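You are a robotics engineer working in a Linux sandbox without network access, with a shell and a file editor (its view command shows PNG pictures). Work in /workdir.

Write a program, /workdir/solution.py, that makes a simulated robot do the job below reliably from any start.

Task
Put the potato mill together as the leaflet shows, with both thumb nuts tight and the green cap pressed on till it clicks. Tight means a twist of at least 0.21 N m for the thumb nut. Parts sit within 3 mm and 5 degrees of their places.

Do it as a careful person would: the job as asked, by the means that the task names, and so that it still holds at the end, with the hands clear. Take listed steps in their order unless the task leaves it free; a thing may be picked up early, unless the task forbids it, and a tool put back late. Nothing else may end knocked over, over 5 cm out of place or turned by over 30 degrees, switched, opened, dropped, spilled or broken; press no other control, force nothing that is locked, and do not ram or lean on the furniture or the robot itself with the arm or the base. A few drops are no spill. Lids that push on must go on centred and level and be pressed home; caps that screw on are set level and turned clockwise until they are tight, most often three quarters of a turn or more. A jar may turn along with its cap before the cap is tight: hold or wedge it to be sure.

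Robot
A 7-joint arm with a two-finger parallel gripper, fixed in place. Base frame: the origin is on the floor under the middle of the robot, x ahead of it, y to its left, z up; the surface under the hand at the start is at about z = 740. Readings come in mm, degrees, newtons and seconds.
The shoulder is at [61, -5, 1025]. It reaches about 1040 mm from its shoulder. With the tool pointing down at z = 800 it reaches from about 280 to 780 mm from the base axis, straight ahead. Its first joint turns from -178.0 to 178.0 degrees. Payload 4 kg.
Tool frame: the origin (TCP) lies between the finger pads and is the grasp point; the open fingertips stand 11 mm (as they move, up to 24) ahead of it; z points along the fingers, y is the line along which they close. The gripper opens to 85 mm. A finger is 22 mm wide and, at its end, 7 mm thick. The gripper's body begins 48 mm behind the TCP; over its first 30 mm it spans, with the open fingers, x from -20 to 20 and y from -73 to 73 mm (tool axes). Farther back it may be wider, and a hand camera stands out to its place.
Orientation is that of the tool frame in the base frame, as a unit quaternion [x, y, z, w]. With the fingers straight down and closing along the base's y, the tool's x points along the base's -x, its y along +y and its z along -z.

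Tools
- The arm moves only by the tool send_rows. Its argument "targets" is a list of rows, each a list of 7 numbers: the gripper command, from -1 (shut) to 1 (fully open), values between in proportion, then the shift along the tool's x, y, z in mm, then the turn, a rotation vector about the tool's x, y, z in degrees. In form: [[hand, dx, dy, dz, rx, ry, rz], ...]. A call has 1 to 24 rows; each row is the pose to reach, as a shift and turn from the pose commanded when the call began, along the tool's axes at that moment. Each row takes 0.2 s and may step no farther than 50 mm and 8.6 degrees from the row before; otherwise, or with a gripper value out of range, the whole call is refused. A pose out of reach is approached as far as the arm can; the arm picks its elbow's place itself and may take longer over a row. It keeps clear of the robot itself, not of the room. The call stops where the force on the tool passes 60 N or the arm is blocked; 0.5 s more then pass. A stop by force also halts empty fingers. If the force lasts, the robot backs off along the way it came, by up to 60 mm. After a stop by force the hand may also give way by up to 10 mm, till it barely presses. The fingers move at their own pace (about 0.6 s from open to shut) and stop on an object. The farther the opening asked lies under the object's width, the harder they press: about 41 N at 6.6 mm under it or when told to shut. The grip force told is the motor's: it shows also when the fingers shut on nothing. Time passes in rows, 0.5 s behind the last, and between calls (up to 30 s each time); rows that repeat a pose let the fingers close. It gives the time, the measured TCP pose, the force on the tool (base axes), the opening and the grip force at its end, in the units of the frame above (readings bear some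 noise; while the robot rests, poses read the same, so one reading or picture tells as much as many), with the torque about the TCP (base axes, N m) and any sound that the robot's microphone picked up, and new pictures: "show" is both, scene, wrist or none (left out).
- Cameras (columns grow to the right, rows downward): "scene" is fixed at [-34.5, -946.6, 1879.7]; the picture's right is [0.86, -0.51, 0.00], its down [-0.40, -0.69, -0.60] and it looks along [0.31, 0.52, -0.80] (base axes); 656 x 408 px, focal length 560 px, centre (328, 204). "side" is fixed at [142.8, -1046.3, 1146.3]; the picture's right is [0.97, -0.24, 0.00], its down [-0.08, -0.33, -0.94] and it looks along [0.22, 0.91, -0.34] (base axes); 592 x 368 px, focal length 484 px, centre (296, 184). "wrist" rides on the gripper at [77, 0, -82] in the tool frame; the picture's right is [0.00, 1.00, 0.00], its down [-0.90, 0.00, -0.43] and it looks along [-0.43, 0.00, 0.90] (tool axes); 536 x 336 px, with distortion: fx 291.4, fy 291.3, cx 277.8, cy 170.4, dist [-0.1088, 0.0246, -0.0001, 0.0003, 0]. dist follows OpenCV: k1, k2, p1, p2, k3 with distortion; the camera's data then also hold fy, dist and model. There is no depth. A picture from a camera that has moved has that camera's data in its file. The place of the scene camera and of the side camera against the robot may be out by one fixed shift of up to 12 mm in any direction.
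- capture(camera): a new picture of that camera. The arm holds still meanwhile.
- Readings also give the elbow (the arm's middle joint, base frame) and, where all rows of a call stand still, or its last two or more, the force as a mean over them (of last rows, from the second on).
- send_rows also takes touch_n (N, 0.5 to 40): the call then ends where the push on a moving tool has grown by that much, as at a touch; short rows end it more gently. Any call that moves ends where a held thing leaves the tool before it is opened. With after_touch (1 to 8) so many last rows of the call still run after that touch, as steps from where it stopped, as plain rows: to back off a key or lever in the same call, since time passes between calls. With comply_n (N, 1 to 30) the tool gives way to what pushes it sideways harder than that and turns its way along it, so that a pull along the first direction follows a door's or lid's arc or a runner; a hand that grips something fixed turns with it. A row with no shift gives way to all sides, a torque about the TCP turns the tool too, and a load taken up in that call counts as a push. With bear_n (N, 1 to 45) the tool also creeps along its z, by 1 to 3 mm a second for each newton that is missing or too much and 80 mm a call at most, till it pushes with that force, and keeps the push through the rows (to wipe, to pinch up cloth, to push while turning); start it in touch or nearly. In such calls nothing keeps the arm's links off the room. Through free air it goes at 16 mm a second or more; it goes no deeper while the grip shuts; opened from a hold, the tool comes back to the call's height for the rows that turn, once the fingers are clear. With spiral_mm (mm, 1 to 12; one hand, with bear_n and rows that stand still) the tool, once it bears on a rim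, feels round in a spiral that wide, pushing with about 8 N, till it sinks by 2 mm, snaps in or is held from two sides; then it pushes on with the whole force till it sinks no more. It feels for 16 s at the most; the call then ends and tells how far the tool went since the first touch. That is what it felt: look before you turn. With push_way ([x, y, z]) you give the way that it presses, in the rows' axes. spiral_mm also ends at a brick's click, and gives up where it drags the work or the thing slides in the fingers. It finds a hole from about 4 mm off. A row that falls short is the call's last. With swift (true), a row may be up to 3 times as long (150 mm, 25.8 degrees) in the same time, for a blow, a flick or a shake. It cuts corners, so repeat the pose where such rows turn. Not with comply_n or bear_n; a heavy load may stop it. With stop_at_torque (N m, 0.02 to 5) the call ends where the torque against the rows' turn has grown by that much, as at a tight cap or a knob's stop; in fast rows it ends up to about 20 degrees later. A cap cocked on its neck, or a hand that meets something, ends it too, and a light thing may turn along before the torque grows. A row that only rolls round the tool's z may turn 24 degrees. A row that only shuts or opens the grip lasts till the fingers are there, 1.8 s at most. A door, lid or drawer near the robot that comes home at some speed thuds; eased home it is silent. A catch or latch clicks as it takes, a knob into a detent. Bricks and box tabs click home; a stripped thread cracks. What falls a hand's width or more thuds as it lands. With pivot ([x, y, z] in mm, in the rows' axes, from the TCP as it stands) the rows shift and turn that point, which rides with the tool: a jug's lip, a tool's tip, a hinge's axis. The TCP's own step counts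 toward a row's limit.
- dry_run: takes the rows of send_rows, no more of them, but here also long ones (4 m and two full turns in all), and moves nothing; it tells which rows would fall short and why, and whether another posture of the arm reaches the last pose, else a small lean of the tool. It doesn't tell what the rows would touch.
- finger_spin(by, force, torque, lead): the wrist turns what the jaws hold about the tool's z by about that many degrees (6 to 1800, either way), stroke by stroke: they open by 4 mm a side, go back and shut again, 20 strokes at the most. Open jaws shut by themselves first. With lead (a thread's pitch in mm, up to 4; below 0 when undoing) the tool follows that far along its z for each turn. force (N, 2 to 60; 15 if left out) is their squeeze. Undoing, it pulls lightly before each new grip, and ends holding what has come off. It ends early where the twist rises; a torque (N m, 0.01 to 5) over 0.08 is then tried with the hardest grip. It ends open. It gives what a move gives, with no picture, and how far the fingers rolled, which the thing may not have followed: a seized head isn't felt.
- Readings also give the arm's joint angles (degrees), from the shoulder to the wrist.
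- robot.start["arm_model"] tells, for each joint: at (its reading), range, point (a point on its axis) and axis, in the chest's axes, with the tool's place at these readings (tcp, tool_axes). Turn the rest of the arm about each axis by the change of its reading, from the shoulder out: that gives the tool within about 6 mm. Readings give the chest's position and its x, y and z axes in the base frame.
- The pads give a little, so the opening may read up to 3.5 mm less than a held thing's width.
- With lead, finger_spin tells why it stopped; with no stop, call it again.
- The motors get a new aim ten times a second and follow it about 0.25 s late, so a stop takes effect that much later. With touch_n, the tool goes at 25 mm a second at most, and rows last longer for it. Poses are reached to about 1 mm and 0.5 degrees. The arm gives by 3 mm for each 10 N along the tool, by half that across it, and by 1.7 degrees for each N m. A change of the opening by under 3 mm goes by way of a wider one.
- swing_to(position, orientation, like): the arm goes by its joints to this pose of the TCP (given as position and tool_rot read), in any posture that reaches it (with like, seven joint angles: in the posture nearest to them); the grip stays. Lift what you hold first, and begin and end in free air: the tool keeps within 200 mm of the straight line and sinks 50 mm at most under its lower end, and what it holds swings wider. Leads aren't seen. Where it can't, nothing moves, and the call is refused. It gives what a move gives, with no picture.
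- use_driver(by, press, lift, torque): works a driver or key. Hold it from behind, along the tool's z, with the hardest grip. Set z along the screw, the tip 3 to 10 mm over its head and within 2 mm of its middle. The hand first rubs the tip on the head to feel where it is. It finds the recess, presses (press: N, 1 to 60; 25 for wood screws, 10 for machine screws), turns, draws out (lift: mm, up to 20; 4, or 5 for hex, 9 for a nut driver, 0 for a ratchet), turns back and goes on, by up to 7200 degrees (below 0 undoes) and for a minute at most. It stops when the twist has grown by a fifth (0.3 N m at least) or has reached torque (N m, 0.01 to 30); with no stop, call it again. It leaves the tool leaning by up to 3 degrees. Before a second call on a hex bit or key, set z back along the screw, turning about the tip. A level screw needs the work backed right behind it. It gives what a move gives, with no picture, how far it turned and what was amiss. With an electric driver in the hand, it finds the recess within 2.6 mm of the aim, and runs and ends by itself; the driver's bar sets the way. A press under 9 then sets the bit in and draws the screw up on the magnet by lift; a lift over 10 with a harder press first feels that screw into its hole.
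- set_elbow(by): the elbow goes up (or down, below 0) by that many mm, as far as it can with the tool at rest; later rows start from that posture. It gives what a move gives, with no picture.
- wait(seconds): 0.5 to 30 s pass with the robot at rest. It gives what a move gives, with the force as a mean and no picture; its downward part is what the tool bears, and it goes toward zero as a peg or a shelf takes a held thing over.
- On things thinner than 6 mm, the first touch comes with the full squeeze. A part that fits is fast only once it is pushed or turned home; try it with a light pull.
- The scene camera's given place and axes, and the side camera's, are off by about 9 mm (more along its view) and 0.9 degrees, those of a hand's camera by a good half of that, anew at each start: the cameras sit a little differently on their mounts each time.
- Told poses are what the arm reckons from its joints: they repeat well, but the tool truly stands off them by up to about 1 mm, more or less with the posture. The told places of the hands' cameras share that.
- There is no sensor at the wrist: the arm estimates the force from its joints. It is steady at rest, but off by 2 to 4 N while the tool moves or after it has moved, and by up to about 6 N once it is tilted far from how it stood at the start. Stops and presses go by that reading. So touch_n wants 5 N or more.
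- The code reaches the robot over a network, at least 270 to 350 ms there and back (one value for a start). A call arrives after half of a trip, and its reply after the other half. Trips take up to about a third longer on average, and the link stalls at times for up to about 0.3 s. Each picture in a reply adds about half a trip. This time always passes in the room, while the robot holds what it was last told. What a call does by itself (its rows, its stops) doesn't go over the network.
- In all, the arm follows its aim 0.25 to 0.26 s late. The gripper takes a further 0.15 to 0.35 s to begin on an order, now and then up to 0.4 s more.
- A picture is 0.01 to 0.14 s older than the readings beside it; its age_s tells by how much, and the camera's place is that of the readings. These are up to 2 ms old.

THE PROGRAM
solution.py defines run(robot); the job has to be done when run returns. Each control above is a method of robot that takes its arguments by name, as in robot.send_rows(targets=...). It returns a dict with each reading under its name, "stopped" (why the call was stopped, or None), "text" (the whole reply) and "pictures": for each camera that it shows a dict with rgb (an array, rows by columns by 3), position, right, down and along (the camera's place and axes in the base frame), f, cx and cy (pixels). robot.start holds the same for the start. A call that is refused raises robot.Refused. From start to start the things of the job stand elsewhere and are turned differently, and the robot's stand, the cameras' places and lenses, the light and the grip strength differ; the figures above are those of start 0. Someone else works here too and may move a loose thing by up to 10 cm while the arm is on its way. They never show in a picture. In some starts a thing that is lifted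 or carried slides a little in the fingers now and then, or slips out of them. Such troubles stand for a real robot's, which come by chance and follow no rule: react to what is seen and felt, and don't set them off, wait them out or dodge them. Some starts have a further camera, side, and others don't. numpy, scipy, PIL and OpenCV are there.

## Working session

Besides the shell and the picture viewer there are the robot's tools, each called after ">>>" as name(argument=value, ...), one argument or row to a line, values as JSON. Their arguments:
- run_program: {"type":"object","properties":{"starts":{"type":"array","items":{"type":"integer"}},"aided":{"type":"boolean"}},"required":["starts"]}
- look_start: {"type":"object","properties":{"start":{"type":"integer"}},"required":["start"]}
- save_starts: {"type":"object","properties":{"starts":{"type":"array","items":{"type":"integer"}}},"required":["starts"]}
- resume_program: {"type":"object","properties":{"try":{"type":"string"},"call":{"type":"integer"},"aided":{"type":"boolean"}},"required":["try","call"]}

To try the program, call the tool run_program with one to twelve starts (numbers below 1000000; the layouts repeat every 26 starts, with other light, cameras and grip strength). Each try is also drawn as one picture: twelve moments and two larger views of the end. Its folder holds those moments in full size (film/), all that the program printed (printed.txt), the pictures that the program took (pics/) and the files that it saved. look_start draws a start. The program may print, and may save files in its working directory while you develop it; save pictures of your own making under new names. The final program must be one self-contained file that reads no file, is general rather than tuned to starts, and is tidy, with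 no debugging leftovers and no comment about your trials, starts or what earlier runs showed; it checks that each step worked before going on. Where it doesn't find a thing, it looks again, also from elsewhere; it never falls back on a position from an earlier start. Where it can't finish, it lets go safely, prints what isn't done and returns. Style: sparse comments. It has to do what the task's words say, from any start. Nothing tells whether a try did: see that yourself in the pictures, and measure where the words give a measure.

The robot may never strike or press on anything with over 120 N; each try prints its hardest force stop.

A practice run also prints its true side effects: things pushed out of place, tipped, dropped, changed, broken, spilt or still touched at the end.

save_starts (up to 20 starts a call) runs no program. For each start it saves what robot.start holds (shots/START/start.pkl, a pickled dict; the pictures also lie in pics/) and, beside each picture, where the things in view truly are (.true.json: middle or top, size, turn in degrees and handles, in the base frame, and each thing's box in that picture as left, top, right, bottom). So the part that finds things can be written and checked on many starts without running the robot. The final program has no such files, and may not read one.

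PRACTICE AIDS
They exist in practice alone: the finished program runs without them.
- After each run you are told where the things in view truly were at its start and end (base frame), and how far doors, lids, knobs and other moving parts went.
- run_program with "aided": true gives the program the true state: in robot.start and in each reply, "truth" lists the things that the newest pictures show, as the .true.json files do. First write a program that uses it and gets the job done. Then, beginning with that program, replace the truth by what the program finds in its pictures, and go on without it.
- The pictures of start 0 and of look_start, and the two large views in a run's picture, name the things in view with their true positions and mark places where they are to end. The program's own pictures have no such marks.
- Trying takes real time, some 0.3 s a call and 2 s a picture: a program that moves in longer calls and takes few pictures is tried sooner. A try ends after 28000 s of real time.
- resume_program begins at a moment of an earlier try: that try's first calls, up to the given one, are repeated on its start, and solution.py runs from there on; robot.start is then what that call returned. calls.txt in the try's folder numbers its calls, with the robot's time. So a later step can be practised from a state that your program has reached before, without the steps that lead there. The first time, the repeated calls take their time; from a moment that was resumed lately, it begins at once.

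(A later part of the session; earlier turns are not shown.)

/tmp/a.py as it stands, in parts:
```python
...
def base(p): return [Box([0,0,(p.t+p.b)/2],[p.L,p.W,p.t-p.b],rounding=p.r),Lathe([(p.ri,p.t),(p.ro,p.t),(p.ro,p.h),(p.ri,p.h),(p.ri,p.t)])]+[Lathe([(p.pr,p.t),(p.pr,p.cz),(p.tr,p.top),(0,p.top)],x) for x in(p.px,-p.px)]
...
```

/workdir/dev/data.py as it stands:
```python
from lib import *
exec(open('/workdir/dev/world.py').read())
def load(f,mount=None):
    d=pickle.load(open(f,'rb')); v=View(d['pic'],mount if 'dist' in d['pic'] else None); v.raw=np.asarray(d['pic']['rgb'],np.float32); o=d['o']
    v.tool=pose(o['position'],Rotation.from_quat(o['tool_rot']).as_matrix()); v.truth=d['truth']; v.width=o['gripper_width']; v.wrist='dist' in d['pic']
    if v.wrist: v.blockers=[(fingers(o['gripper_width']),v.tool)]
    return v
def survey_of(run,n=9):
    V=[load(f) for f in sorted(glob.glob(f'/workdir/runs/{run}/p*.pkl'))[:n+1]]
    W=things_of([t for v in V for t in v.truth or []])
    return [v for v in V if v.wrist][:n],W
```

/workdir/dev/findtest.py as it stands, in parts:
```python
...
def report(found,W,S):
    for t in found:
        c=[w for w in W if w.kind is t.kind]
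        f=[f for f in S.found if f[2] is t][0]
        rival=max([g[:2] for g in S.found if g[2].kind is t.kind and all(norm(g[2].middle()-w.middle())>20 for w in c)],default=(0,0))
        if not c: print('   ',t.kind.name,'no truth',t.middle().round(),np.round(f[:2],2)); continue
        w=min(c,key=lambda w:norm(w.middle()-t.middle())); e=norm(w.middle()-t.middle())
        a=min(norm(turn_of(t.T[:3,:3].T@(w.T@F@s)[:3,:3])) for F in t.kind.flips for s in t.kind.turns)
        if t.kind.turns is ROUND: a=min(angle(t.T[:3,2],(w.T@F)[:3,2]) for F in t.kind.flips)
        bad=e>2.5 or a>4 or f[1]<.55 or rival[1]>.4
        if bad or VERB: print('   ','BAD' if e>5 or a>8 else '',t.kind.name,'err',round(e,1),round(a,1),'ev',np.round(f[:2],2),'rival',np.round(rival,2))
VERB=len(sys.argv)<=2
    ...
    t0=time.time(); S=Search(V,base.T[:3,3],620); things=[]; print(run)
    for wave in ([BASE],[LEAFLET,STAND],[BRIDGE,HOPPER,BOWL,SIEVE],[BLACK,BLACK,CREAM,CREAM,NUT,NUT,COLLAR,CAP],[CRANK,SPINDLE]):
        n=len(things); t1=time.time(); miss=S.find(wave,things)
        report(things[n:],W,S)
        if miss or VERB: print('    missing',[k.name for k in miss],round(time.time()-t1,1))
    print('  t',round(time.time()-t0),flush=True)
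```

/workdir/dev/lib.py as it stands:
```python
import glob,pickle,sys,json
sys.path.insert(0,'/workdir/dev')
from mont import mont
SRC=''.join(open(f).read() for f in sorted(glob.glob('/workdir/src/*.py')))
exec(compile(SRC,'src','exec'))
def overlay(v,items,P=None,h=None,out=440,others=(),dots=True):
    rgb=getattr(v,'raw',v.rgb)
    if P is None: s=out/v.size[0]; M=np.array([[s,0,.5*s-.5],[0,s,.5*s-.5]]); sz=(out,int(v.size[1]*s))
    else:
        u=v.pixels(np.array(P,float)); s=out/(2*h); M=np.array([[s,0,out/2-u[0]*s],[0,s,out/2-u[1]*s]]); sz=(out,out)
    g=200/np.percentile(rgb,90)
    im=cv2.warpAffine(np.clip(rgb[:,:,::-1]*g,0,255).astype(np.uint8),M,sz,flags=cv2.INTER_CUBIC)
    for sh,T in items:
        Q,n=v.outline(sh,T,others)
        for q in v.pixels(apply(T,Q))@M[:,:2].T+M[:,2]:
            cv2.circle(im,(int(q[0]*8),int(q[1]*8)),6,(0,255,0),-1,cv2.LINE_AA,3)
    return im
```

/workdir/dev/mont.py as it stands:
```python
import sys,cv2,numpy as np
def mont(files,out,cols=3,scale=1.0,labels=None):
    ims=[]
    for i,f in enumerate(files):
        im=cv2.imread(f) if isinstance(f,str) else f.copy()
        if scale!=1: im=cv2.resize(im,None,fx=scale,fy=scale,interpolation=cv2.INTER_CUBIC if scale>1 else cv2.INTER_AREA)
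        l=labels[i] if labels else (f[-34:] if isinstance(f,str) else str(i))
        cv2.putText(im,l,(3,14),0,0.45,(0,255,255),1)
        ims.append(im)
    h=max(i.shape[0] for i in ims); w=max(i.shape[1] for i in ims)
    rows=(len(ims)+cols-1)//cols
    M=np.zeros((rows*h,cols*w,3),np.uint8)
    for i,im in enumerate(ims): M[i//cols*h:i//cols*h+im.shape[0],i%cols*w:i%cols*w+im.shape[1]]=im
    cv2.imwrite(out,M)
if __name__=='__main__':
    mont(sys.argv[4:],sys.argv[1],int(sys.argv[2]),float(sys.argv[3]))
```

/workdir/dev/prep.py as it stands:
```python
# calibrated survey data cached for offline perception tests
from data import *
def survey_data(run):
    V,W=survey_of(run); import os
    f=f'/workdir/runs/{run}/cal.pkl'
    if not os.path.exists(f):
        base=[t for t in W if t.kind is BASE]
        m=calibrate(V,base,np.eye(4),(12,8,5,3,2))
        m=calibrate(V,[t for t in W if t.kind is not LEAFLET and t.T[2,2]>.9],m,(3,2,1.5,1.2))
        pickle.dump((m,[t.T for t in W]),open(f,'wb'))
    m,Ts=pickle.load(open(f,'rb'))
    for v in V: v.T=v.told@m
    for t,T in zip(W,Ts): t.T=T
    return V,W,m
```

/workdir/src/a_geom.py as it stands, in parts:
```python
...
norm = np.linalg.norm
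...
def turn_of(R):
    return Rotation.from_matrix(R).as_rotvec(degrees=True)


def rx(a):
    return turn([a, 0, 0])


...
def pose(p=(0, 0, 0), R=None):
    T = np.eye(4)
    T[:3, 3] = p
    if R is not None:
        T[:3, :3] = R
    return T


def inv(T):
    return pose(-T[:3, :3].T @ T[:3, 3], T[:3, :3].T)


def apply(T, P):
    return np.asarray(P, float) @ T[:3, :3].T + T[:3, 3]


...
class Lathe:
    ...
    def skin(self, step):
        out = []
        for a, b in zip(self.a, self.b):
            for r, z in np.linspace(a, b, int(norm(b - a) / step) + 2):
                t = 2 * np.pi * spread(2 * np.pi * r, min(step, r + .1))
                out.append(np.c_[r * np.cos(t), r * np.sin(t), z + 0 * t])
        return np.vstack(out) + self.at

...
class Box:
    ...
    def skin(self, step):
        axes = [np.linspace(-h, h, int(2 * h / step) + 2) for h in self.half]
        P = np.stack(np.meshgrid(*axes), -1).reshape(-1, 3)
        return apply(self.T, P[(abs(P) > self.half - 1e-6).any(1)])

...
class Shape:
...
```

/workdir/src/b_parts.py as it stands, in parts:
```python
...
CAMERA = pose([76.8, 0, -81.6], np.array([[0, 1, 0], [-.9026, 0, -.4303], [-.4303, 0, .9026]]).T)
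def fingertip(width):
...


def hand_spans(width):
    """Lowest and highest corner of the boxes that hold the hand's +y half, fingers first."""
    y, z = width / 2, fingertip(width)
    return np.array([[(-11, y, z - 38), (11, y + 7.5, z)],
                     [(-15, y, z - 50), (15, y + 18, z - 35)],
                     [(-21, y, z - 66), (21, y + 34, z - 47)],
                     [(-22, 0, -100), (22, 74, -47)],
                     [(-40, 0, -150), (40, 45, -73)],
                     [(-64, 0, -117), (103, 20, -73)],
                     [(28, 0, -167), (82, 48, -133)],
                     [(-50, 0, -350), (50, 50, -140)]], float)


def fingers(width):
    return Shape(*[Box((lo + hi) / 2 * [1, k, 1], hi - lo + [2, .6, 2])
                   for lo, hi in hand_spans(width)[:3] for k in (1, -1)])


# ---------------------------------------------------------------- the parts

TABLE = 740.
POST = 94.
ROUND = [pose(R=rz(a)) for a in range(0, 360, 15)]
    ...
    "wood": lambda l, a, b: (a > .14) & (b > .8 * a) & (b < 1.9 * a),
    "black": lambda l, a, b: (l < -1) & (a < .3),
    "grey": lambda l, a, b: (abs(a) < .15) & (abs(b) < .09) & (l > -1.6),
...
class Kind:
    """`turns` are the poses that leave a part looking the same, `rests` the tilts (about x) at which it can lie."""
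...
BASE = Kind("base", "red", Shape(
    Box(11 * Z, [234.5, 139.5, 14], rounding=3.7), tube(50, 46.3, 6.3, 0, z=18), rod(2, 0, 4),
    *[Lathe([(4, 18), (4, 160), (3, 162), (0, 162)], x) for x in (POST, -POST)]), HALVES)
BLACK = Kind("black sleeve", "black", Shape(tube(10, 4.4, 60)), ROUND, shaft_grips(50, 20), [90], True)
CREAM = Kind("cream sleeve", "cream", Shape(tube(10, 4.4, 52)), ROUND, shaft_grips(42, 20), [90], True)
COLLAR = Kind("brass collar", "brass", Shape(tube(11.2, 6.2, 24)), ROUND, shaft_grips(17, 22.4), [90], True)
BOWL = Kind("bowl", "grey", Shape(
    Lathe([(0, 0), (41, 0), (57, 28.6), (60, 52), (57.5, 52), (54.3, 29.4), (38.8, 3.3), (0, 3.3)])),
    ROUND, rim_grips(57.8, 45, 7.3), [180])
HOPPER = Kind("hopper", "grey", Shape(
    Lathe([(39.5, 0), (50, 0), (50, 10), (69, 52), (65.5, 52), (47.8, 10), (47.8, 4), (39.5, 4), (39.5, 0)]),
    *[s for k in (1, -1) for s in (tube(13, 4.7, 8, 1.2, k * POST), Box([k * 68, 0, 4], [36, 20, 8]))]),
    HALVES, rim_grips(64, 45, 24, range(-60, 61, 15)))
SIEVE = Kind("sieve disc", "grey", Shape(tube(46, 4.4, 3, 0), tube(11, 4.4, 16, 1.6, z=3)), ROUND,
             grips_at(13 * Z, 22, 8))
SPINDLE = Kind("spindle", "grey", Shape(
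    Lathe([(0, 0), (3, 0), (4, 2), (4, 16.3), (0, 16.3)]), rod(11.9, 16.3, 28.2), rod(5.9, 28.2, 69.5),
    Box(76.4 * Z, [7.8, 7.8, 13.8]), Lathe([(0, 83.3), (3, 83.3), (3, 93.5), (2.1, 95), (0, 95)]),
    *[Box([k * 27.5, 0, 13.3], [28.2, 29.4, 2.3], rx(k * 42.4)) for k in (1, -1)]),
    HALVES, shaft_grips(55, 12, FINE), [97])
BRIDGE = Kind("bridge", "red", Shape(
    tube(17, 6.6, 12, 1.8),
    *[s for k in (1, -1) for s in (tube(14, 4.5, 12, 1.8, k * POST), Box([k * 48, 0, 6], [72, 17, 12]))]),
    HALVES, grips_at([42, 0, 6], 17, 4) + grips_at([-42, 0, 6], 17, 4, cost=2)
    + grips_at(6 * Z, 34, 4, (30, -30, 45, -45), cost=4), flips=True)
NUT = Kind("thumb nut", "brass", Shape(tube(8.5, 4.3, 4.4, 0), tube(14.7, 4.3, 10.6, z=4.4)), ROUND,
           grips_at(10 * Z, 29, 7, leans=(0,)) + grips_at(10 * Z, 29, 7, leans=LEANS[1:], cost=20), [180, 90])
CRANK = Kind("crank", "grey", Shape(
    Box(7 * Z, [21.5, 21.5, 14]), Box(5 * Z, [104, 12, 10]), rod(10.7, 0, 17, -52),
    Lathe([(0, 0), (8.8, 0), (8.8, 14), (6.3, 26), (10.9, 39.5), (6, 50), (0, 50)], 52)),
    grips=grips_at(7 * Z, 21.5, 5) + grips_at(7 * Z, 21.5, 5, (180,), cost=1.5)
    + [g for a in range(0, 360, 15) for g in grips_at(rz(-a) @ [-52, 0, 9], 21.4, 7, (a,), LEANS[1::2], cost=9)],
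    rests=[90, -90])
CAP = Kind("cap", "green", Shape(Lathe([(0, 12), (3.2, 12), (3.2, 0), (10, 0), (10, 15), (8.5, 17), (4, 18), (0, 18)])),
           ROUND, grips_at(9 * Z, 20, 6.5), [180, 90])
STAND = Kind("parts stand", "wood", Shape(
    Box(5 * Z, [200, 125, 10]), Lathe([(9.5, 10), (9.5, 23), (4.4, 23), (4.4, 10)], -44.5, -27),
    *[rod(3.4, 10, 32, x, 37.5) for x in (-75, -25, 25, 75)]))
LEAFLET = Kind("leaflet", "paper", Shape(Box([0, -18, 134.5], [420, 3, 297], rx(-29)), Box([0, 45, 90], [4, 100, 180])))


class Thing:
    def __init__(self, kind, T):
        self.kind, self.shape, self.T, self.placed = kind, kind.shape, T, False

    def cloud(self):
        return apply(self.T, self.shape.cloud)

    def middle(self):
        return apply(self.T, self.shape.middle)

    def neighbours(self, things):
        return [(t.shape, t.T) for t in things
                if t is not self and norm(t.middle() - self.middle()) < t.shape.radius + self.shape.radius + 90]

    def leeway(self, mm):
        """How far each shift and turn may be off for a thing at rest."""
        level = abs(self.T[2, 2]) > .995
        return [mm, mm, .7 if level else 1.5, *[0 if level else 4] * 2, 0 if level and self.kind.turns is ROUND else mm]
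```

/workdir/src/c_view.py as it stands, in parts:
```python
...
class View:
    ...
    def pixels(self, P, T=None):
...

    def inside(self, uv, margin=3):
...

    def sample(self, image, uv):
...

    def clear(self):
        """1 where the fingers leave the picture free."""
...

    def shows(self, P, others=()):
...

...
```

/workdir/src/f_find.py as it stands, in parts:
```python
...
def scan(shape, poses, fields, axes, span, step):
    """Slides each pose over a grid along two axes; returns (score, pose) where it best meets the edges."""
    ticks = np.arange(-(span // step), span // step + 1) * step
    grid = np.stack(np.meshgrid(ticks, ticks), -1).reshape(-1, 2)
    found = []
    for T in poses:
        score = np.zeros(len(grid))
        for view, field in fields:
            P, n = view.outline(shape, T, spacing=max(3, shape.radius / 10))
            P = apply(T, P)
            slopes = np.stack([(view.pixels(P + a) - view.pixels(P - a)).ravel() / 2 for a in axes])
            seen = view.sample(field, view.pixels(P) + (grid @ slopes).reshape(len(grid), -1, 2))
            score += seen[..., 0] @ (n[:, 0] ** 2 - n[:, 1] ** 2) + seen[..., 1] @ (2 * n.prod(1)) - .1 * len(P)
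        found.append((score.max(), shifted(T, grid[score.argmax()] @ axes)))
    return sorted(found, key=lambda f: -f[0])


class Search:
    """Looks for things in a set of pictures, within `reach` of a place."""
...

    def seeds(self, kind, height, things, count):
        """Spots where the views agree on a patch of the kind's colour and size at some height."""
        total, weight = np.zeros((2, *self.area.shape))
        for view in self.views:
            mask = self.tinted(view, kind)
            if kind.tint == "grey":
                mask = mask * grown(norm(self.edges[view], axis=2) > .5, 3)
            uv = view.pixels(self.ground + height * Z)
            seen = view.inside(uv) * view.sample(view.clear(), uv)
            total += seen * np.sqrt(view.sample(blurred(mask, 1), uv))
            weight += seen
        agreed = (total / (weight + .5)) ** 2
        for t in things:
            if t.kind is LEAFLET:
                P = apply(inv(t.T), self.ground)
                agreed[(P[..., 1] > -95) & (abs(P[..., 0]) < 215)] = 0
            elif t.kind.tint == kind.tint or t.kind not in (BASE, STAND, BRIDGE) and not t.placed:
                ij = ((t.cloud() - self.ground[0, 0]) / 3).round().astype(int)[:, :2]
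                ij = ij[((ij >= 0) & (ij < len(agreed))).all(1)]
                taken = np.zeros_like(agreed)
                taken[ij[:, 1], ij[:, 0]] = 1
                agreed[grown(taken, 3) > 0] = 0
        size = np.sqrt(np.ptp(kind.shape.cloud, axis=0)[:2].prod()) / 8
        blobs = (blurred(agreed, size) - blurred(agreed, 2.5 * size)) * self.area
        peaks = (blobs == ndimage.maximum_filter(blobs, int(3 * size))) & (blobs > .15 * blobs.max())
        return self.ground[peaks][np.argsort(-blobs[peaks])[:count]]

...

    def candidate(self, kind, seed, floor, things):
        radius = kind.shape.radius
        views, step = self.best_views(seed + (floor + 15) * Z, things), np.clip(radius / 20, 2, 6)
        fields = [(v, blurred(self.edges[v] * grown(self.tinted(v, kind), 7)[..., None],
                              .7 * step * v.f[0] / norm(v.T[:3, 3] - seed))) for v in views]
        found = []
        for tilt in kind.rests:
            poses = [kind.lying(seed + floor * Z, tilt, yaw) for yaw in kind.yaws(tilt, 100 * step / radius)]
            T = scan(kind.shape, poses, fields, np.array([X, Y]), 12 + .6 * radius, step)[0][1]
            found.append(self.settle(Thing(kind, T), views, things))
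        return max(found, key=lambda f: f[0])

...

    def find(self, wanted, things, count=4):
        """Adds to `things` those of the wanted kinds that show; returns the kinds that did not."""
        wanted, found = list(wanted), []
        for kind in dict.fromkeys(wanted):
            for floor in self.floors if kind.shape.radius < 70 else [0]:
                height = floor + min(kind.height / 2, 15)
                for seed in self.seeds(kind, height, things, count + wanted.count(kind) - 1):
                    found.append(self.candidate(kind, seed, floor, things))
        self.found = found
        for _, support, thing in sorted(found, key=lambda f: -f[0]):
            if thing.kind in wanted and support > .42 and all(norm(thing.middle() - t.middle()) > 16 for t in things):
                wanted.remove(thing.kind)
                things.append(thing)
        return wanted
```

```bash
cd /workdir && export OMP_NUM_THREADS=1 OPENBLAS_NUM_THREADS=1; cat > dev/t1.py <<'E'
from meas5 import *
def pads(p): return [Box([p.x,k*(p.g+p.t/2),p.z-p.l/2],[p.w,p.t,p.l]) for k in (1,-1)]
ims=[]
for run in ('011_start0','011_start1','011_start6'):
    m=np.load(f'runs/{run}/mount.npy'); print(m[:3,3].round(1),turn_of(m[:3,:3]).round(2))
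    V=[load(f,m) for f in sorted(glob.glob(f'runs/{run}/p*.pkl'))]
    for w in (0,34,43):
        c=[v for v in V if abs(v.width-w)<1.6]
        v=max(c,key=lambda v:np.percentile(v.rgb[200:290,200:350].sum(2),62)); v.blockers=[]
        T=v.told@inv(CAMERA); sh=Shape(*pads(type('p',(),dict(x=0,g=v.width/2,t=7,z=fingertip(v.width),l=37.5,w=22))))
        im=overlay(v,[(sh,T)],apply(T,[0,0,5]),85,out=600); ims.append((255*(im/255)**.7).astype(np.uint8)[130:480])
mont(ims,'view/a.png',3)
E
python dev/t1.py
```

```text
[3.6 0.7 6.7] [0.07 0.05 0.39]
[ 3.4 -0.6 -4.3] [ 0.25  0.04 -0.22]
[3.  2.7 5. ] [0.08 0.38 0.05]
```

View /workdir/view/a.png

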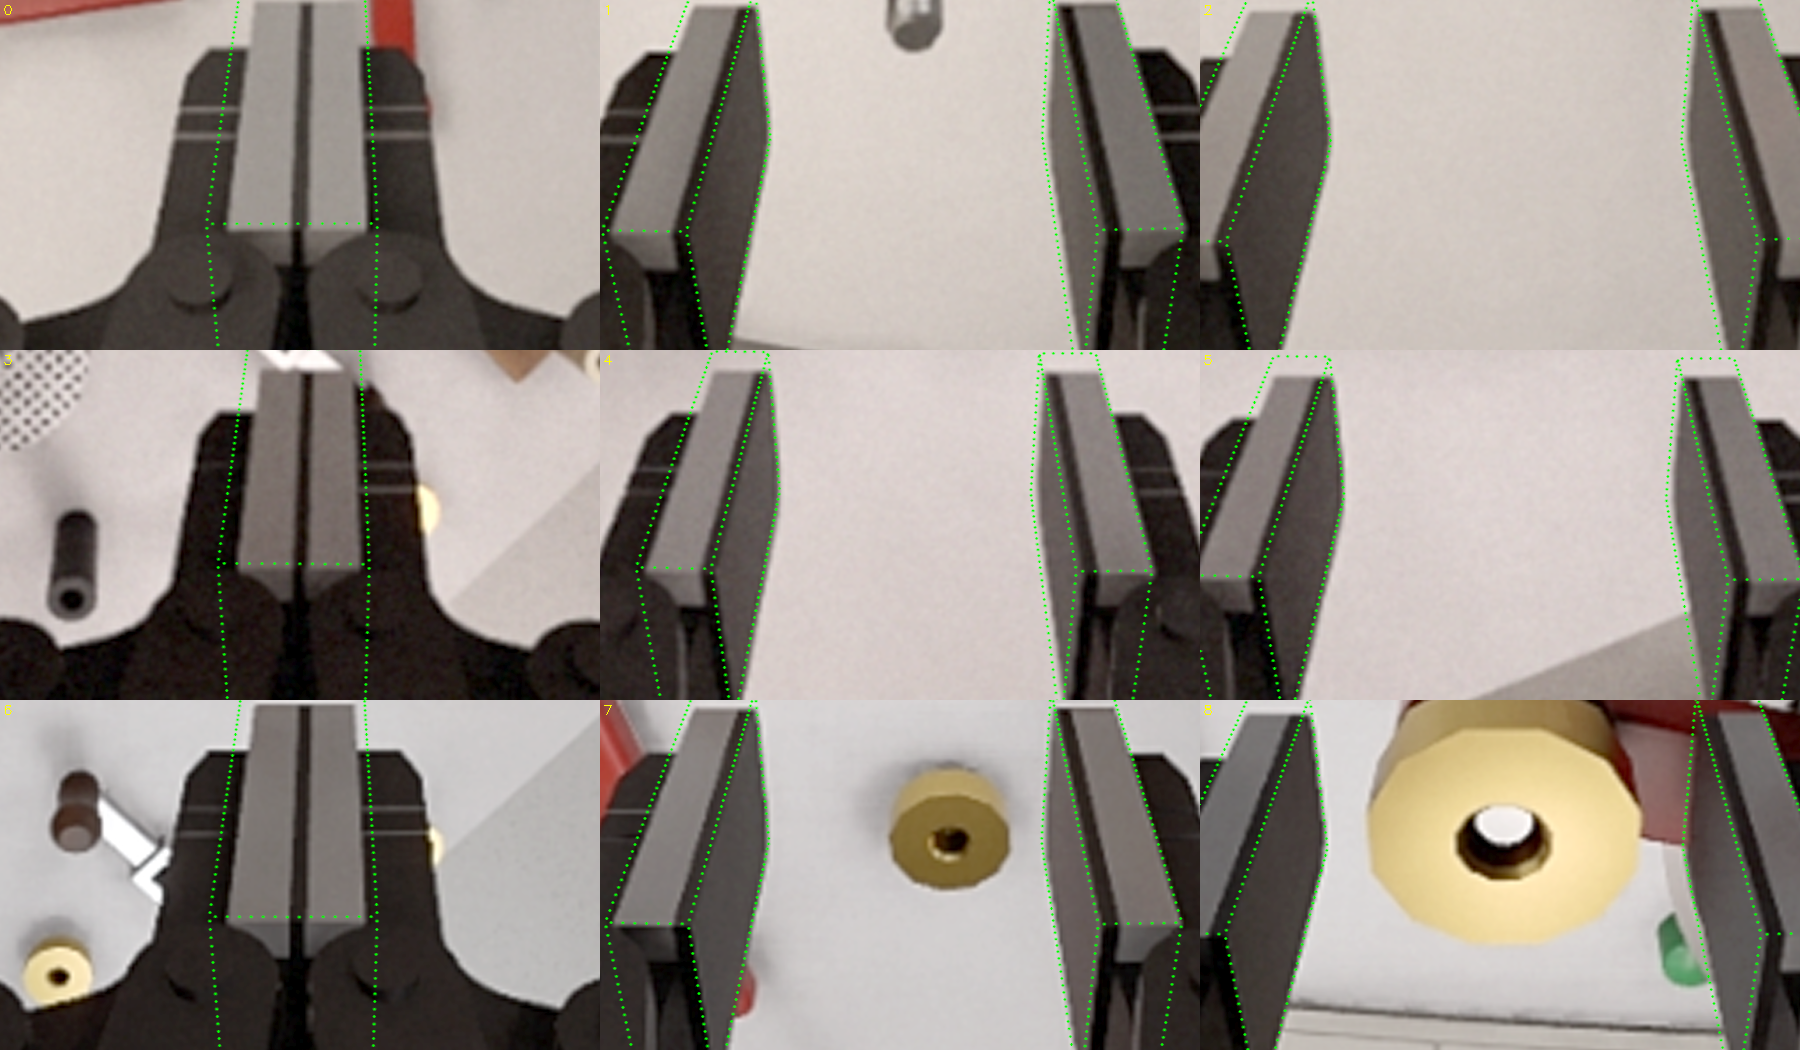

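```bash
cd /workdir && export OMP_NUM_THREADS=1 OPENBLAS_NUM_THREADS=1; python - <<'E'
p='/workdir/src/b_parts.py'; s=open(p).read()
s=s.replace('''                     [(-15, y, z - 50), (15, y + 18, z - 35)],''','''                     [(-7, y, z - 38), (7, y + 9, z - 14)],
                     [(-13, y, z - 50), (13, y + 15, z - 39)],''')
a=s.index('def fingers(width):'); b=s.index('# ---------------------------------------------------------------- the parts')
s=s[:a]+'''def fingers(width):
    """What the hand camera sees of them."""
    pieces = [((3.7, -20.5), (23, 8, 35), 0), ((9, -27), (16, 9, 38), 0), ((8, -57), (30, 16, 38), 0),
              ((30, -66), (28, 50, 20), -40)]
    return Shape(*[Box([0, k * (width / 2 + y), fingertip(width) + z], size, rx(k * slant))
                   for (y, z), size, slant in pieces for k in (1, -1)])


'''+s[b:]
s=s.replace("Box([0, 45, 90], [4, 100, 180])","Box([0, 45, 65], [4, 100, 130])")
open(p,'w').write(s)
p='/workdir/src/f_find.py'; s=open(p).read()
s=s.replace('''        found = []
        for tilt in kind.rests:''','''        found = [(-np.inf, 0, Thing(kind, pose()))]
        for tilt in kind.rests if views else ():''')
open(p,'w').write(s)
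E
cat > dev/t1.py <<'E'
from prep import *
run='011_start1'; m=np.load(f'runs/{run}/mount.npy')
V=[load(f,m) for f in sorted(glob.glob(f'runs/{run}/p*.pkl'))]
ims=[];L=[]
for w in (0,19,44):
    c=[v for v in V if abs(v.width-w)<1.6]
    v=max(c,key=lambda v:np.percentile(v.rgb[180:].sum(2),62))
    T=v.told@inv(CAMERA)
    im=overlay(v,[],out=640)
    im=(255*(im/255)**.6).astype(np.uint8)
    for i,s in enumerate(fingers(v.width).solids):
        cv2.polylines(im,[cv2.convexHull(np.int32(v.pixels(apply(T,s.skin(20)))*640/536))],True,[(0,255,0),(0,0,255),(255,0,0)][i//2%3],1)
    ims.append(im[200:]); L.append(str(v.width))
V,W,m=survey_data('008_start0'); base=[t for t in W if t.kind is BASE][0]
S=Search(V,base.T[:3,3],620); things=[t for t in W if t.kind in (BASE,LEAFLET,STAND)]
import lib
bl=lib.blurred; keep=[]
def spy(im,s):
    if im.shape==S.area.shape: keep.append(im)
    return bl(im,s)
lib.blurred=spy
for k in (BOWL,BLACK,SPINDLE):
    P=S.seeds(k,15,things,8); im=cv2.cvtColor(np.uint8(255*keep[-1]),cv2.COLOR_GRAY2BGR)
    for i,p in enumerate(P): cv2.putText(im,str(i),tuple(map(int,(p-S.ground[0,0])[:2]/3)),0,.5,(0,0,255))
    for t in W:
        if t.kind is k: cv2.circle(im,tuple(map(int,(t.middle()-S.ground[0,0])[:2]/3)),12,(0,255,0))
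    ims.append(cv2.resize(im,(640,640))); L.append(k.name)
mont(ims,'view/a.png',3,1,L)
E
python dev/t1.py
```

```text
(no output)
```

View /workdir/view/a.png

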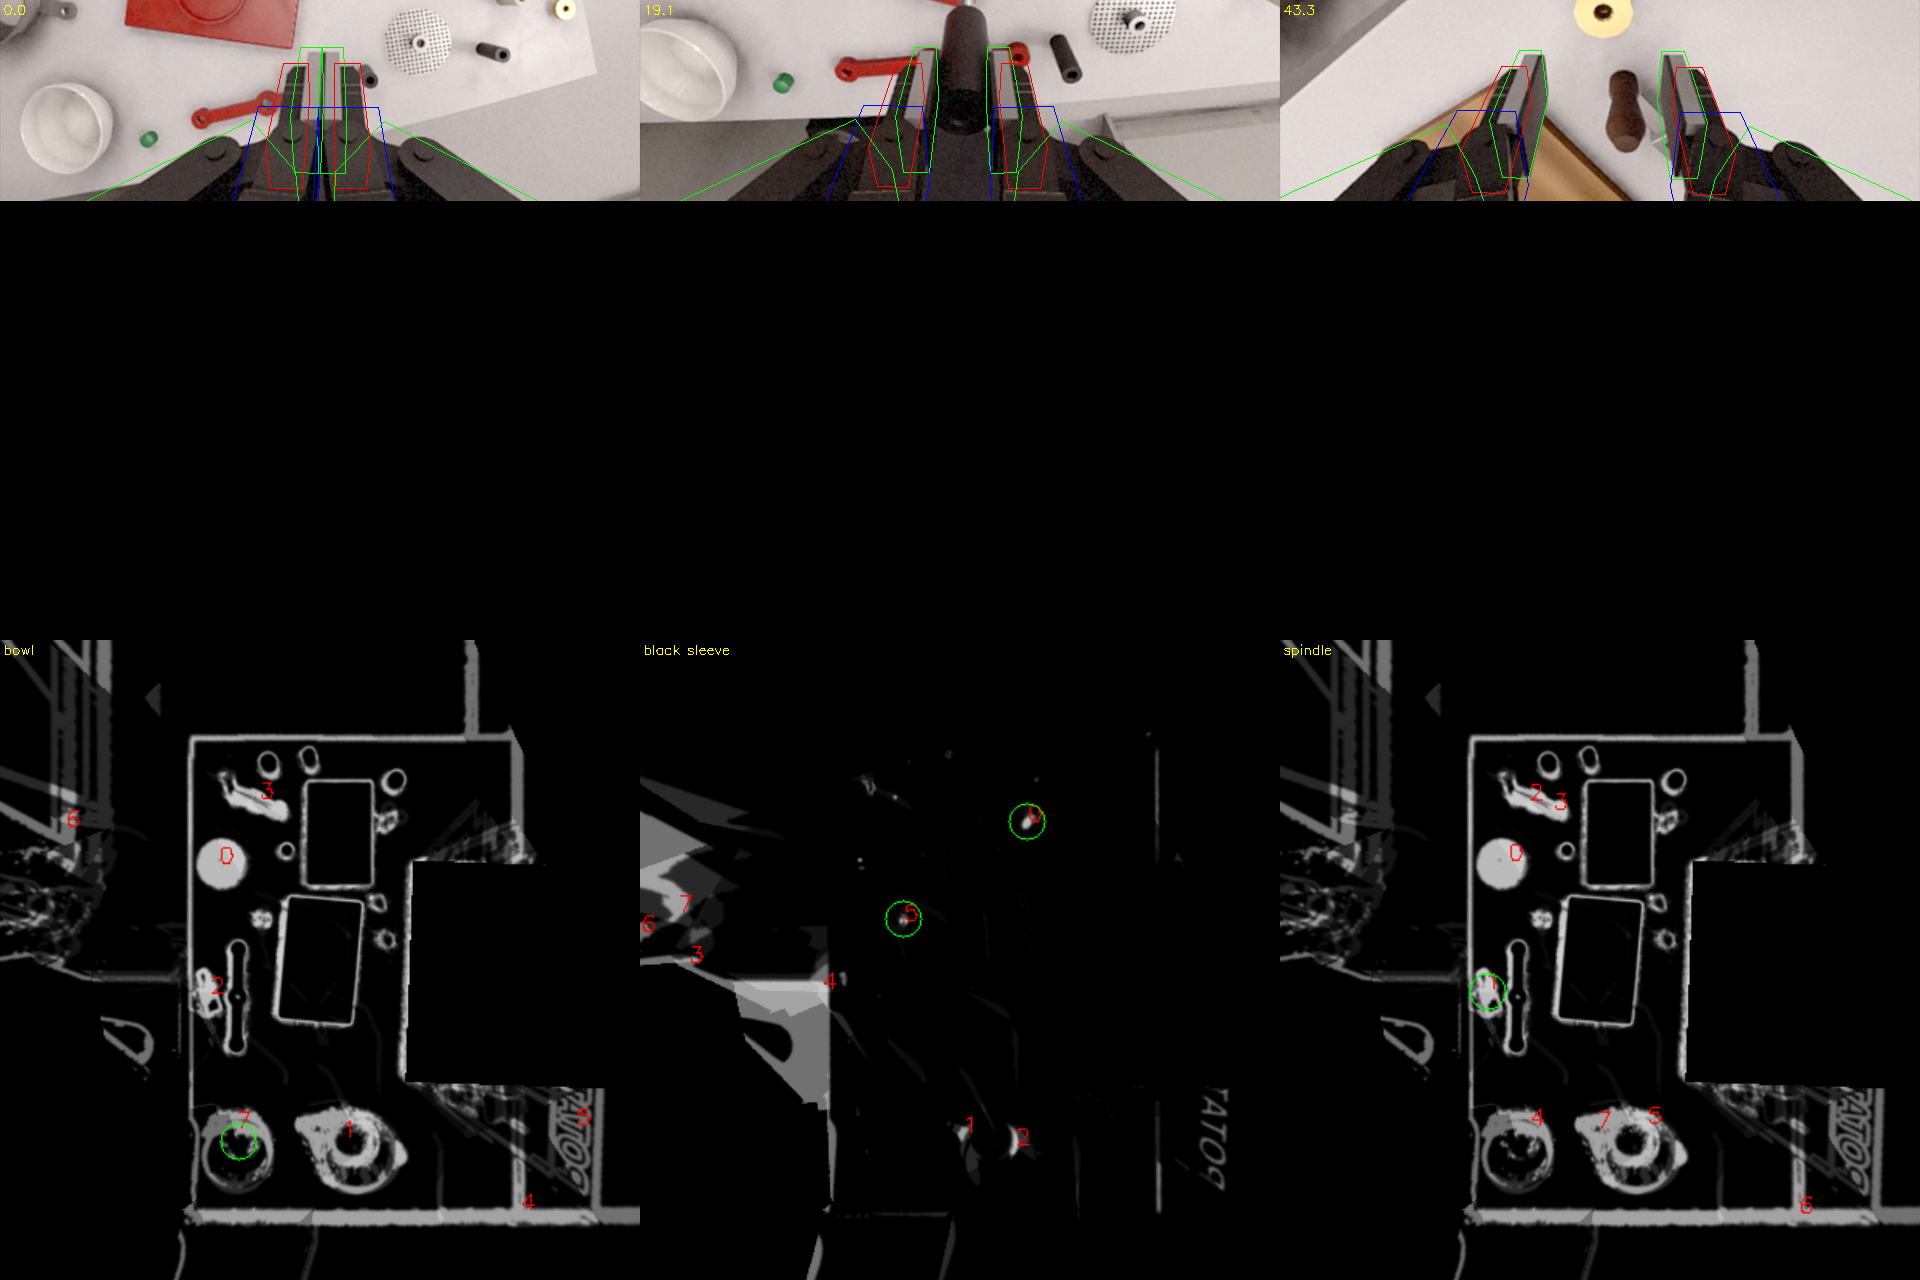

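```bash
cd /workdir && export OMP_NUM_THREADS=1 OPENBLAS_NUM_THREADS=1; cat > dev/t1.py <<'E'
from prep import *
ims=[]
for s in (0,5,6,7):
    V,W,m=survey_data(f'008_start{s}')
    L=[t for t in W if t.kind is LEAFLET][0]
    B=L.T@pose([0,-90,4.6],rx(-29))
    u,w=np.meshgrid(np.arange(-240,240,.5),np.arange(320,-30,-.5)); P=apply(B,np.dstack([u,0*u-1.5,w]))
    acc=0;n=0
    for v in V:
        uv=v.pixels(P); k=v.inside(uv)*v.sample(v.clear(),uv)/norm(v.T[:3,3]-L.middle())**6*1e14; acc=acc+v.sample(v.raw,uv)*k[...,None]; n=n+k
    im=np.uint8(np.clip(acc/(n[...,None]+1e-9)*1.25,0,255))[:,:,::-1].copy()
    for x in range(-200,201,50): cv2.line(im,((x+240)*2,690),((x+240)*2,700),(0,255,0))
    for z in range(0,301,50): cv2.line(im,(950,(320-z)*2),(960,(320-z)*2),(0,255,0))
    cv2.rectangle(im,(60,46),(900,640),(0,255,0))
    ims.append(im)
mont(ims,'view/a.png',2)
E
python dev/t1.py
```

```text
(no output)
```

View /workdir/view/a.png

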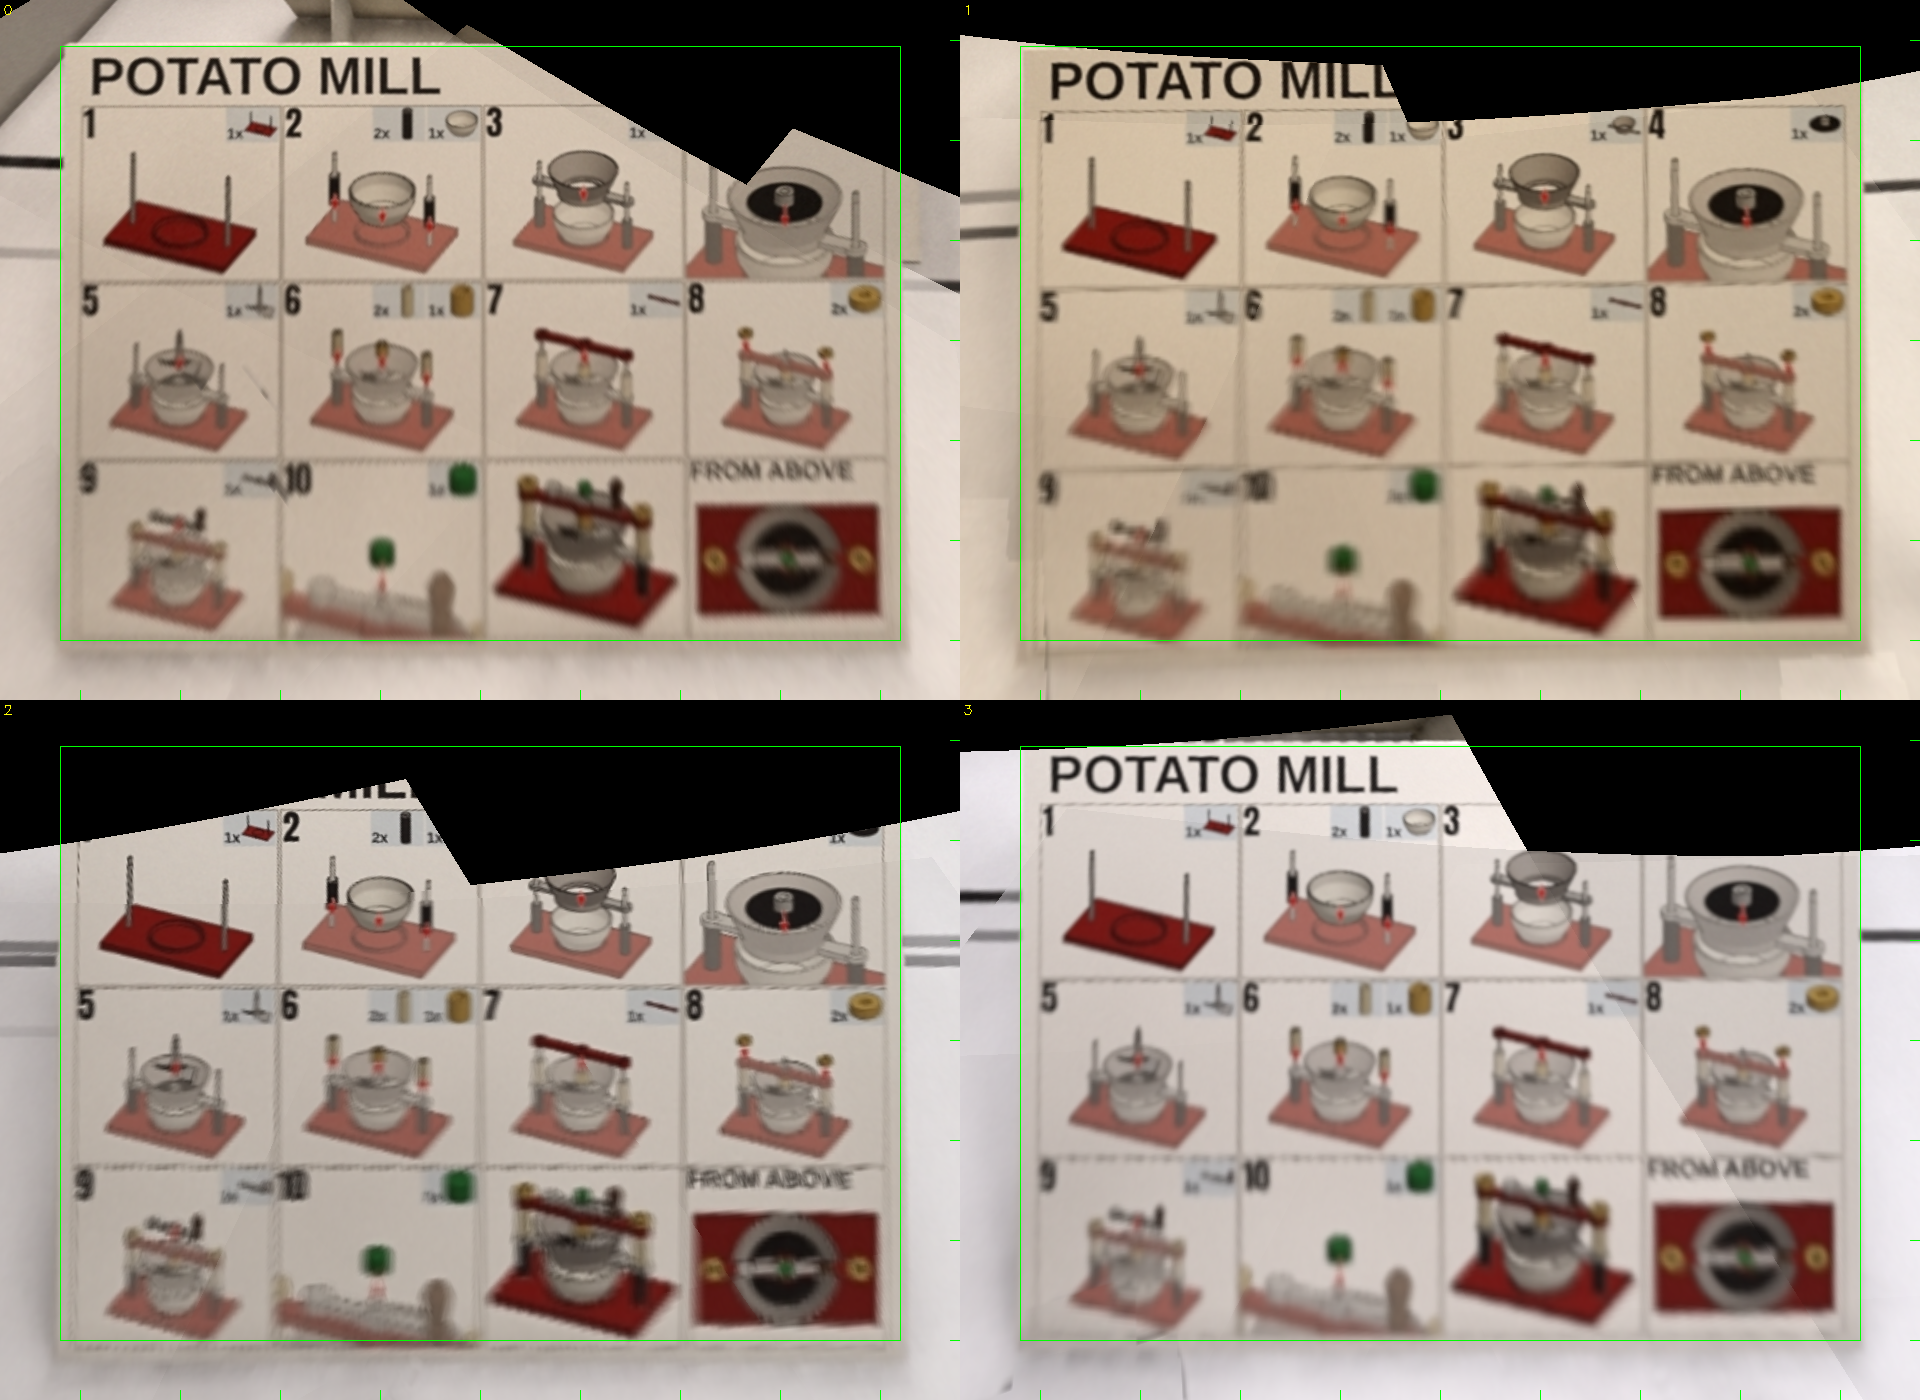

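```bash
cd /workdir && export OMP_NUM_THREADS=1 OPENBLAS_NUM_THREADS=1; python - <<'E'
p='/workdir/src/b_parts.py'; s=open(p).read()
a=s.index('LEAFLET = Kind'); b=s.index('class Thing')
s=s[:a]+'''LEAFLET = Kind("leaflet", "paper", Shape(
    Box([0, -18, 134.5], [420, 3, 297], rx(-29)), Box([153.5, -73.3, 38.7], [91, 1, 55], rx(-29)),
    Box([0, 45, 65], [4, 100, 130])))


'''+s[b:]
s=s.replace('''"black": lambda l, a, b: (l < -1) & (a < .3),''','''"black": lambda l, a, b: (l < -.65) & (a < .2 - .08 * l) & (b < .15 - .08 * l),''')
open(p,'w').write(s)
p='/workdir/src/f_find.py'; s=open(p).read()
s=s.replace("spacing=max(3, shape.radius / 10)","spacing=np.clip(shape.radius / 10, 3, 8)")
s=s.replace("agreed[(P[..., 1] > -95) & (abs(P[..., 0]) < 215)] = 0","agreed[(P[..., 1] > -95) & (abs(P[..., 0]) < 215) | (P[..., 1] > 70)] = 0")
s=s.replace("def seeds(self, kind, height, things, count):","def seeds(self, kind, floor, things):")
s=s.replace("colour and size at some height.","colour and size, the likeliest first.")
s=s.replace("self.ground + height * Z","self.ground + (floor + min(kind.height / 2, 15)) * Z")
s=s.replace("(blobs > .15 * blobs.max())","(blobs > .012)")
s=s.replace("return self.ground[peaks][np.argsort(-blobs[peaks])[:count]]","return self.ground[peaks][np.argsort(-blobs[peaks])] + floor * Z")
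s=s.replace("def candidate(self, kind, seed, floor, things):","def candidate(self, kind, seed, things):").replace("seed + (floor + 15) * Z","seed + 15 * Z").replace("seed + floor * Z, tilt","seed, tilt")
a=s.index('    def find(self')
s=s[:a]+'''    def find(self, wanted, things):
        """Adds to `things` those of the wanted kinds that show; returns the kinds that did not."""
        seeds = {kind: [self.seeds(kind, floor, things) for floor in self.floors if floor == 0 or kind.shape.radius < 70]
                 for kind in wanted}
        found = []
        for rank in range(12):
            found += [self.candidate(kind, spots[rank], things) for kind in seeds for spots in seeds[kind]
                      if rank < len(spots)]
            missing, chosen = list(wanted), []
            for _, support, thing in sorted(found, key=lambda f: -f[0]):
                apart = all(norm(thing.middle() - t.middle()) > 16 for t in things + [c[1] for c in chosen])
                if thing.kind in missing and support > (.4 if thing.kind is LEAFLET else .55) and apart:
                    missing.remove(thing.kind)
                    chosen.append((support, thing))
            if not missing and rank >= len(wanted) - 1 and min(c[0] for c in chosen) > .8 - .025 * rank:
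                break
        self.found = found
        things += [c[1] for c in chosen]
        return missing
'''
open(p,'w').write(s)
p='/workdir/dev/findtest.py'; s=open(p).read()
s=s.replace("([BASE],[LEAFLET,STAND],[BRIDGE,HOPPER,BOWL,SIEVE],[BLACK,BLACK,CREAM,CREAM,NUT,NUT,COLLAR,CAP],[CRANK,SPINDLE])","([BASE],[LEAFLET],[STAND],[BRIDGE],[SIEVE],[HOPPER],[BOWL],[CAP],[NUT,NUT,COLLAR],[CREAM,CREAM],[BLACK,BLACK],[CRANK],[SPINDLE])")
s=s.replace("f[1]<.55 or rival[1]>.4","f[1]<.7 or rival[1]>.55")
s=s.replace("if miss or VERB","if miss or time.time()-t1>8")
open(p,'w').write(s)
E
(python dev/findtest.py 008_start{0,1,2,3,4,5} > /tmp/f1.txt 2>&1 & python dev/findtest.py 008_start{6,7,8,9,10,11} > /tmp/f2.txt 2>&1; wait); cat /tmp/f1.txt /tmp/f2.txt
```

```text
008_start0
     leaflet err 1.1 0.4 ev [27.07  0.55] rival [-7.47  0.19]
    missing [] 9.9
     brass collar err 0.1 0.0 ev [29.2   0.95] rival [12.53  0.64]
  t 33
008_start1
     brass collar err 0.0 0.0 ev [32.1   0.93] rival [10.27  0.59]
  t 30
008_start2
     leaflet err 3.2 0.0 ev [59.05  0.78] rival [11.37  0.51]
    BAD parts stand err 0.6 179.9 ev [79.6   0.73] rival [0 0]
     brass collar err 0.1 0.0 ev [25.8   0.85] rival [8.57 0.67]
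     thumb nut err 0.0 0.0 ev [13.4   0.83] rival [9.1  0.55]
     thumb nut err 0.0 0.0 ev [11.8   0.87] rival [9.1  0.55]
     black sleeve err 0.2 0.0 ev [28.05  0.96] rival [8.   0.75]
    BAD black sleeve err 244.1 86.7 ev [8.   0.75] rival [8.   0.75]
    missing [] 8.9
    BAD spindle err 4.9 8.6 ev [63.7   0.78] rival [-14.6    0.26]
  t 32
008_start3
     leaflet err 3.4 0.0 ev [85.34  0.84] rival [0 0]
     brass collar err 0.1 0.0 ev [24.9   0.92] rival [8.9  0.58]
    missing [] 9.4
  t 31
008_start4
     leaflet err 3.1 0.2 ev [62.53  0.77] rival [-11.26   0.29]
     brass collar err 0.2 0.0 ev [29.5   0.88] rival [11.9   0.63]
  t 30
008_start5
     leaflet err 2.9 0.4 ev [43.74  0.68] rival [-14.18   0.28]
     brass collar err 0.1 0.0 ev [25.82  0.9 ] rival [12.11  0.65]
    missing [] 8.5
  t 29
008_start6
     brass collar err 0.1 0.0 ev [28.93  0.95] rival [13.7   0.64]
     crank err 0.2 0.0 ev [59.53  0.92] rival [27.14  0.58]
    missing [] 9.3
  t 31
008_start7
     brass collar err 0.2 0.0 ev [26.7   0.91] rival [11.06  0.61]
    missing [] 10.0
  t 32
008_start8
     leaflet err 3.8 0.4 ev [60.15  0.75] rival [3.37 0.44]
     thumb nut err 0.1 0.0 ev [10.91  0.69] rival [7.62 0.53]
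    BAD black sleeve err 627.3 86.8 ev [3.  0.6] rival [5.25 0.51]
  t 31
008_start9
     leaflet err 2.8 0.5 ev [58.4   0.77] rival [4.9  0.45]
     brass collar err 0.3 0.0 ev [34.    0.95] rival [16.9   0.69]
     crank err 0.4 0.1 ev [59.4   0.88] rival [20.26  0.56]
    missing [] 8.5
  t 29
008_start10
    BAD leaflet err 1022.8 25.5 ev [32.45  0.81] rival [32.45  0.81]
    missing ['parts stand'] 0.2
    missing ['bridge'] 0.1
    missing ['sieve disc'] 0.3
    missing ['hopper'] 0.2
    missing ['bowl'] 0.3
    missing ['cap'] 0.3
    missing ['thumb nut', 'thumb nut', 'brass collar'] 0.8
    missing ['cream sleeve', 'cream sleeve'] 0.6
    missing ['black sleeve', 'black sleeve'] 0.5
    missing ['crank'] 0.3
    missing ['spindle'] 0.3
  t 11
008_start11
    BAD leaflet err 7.3 0.5 ev [53.96  0.7 ] rival [-16.33   0.24]
     brass collar err 0.5 0.0 ev [33.54  0.94] rival [9.13 0.58]
     cream sleeve err 3.2 0.6 ev [26.95  0.86] rival [0 0]
    missing [] 11.7
  t 35
```

```bash
cd /workdir && export OMP_NUM_THREADS=1 OPENBLAS_NUM_THREADS=1; cat > dev/t1.py <<'E'
from prep import *
ims=[];L=[]
for s in (2,8):
    V,W,m=survey_data(f'008_start{s}'); base=[t for t in W if t.kind is BASE][0]
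    S=Search(V,base.T[:3,3],620); things=[t for t in W if t.kind not in (BLACK,CRANK,SPINDLE)]
    n=len(things); S.find([BLACK,BLACK],things)
    for t in [w for w in W if w.kind is BLACK]+things[n:]:
        vs=[v for v in V if v.shows(t.middle()[None])[0]]
        print(s,t.middle().round(),norm(t.middle()-base.middle()).round(),len(vs))
        if t in things[n:] and t.T[2,2]<.5:
            for v in vs[:3]: ims.append(overlay(v,[(t.shape,t.T)],t.middle(),70,out=400)); L.append(str(s))
mont(ims,'view/a.png',4,1,L)
E
python dev/t1.py
```

```text
2 [818. 187. 770.] 376.0 4
2 [343.  82. 770.] 440.0 1
2 [818. 187. 770.] 376.0 4
2 [159. 243. 762.] 462.0 0
8 [515. 713. 770.] 379.0 4
8 [428. 576. 780.] 255.0 3
8 [515. 713. 770.] 379.0 4
8 [-189.  679.  752.] 398.0 4
```

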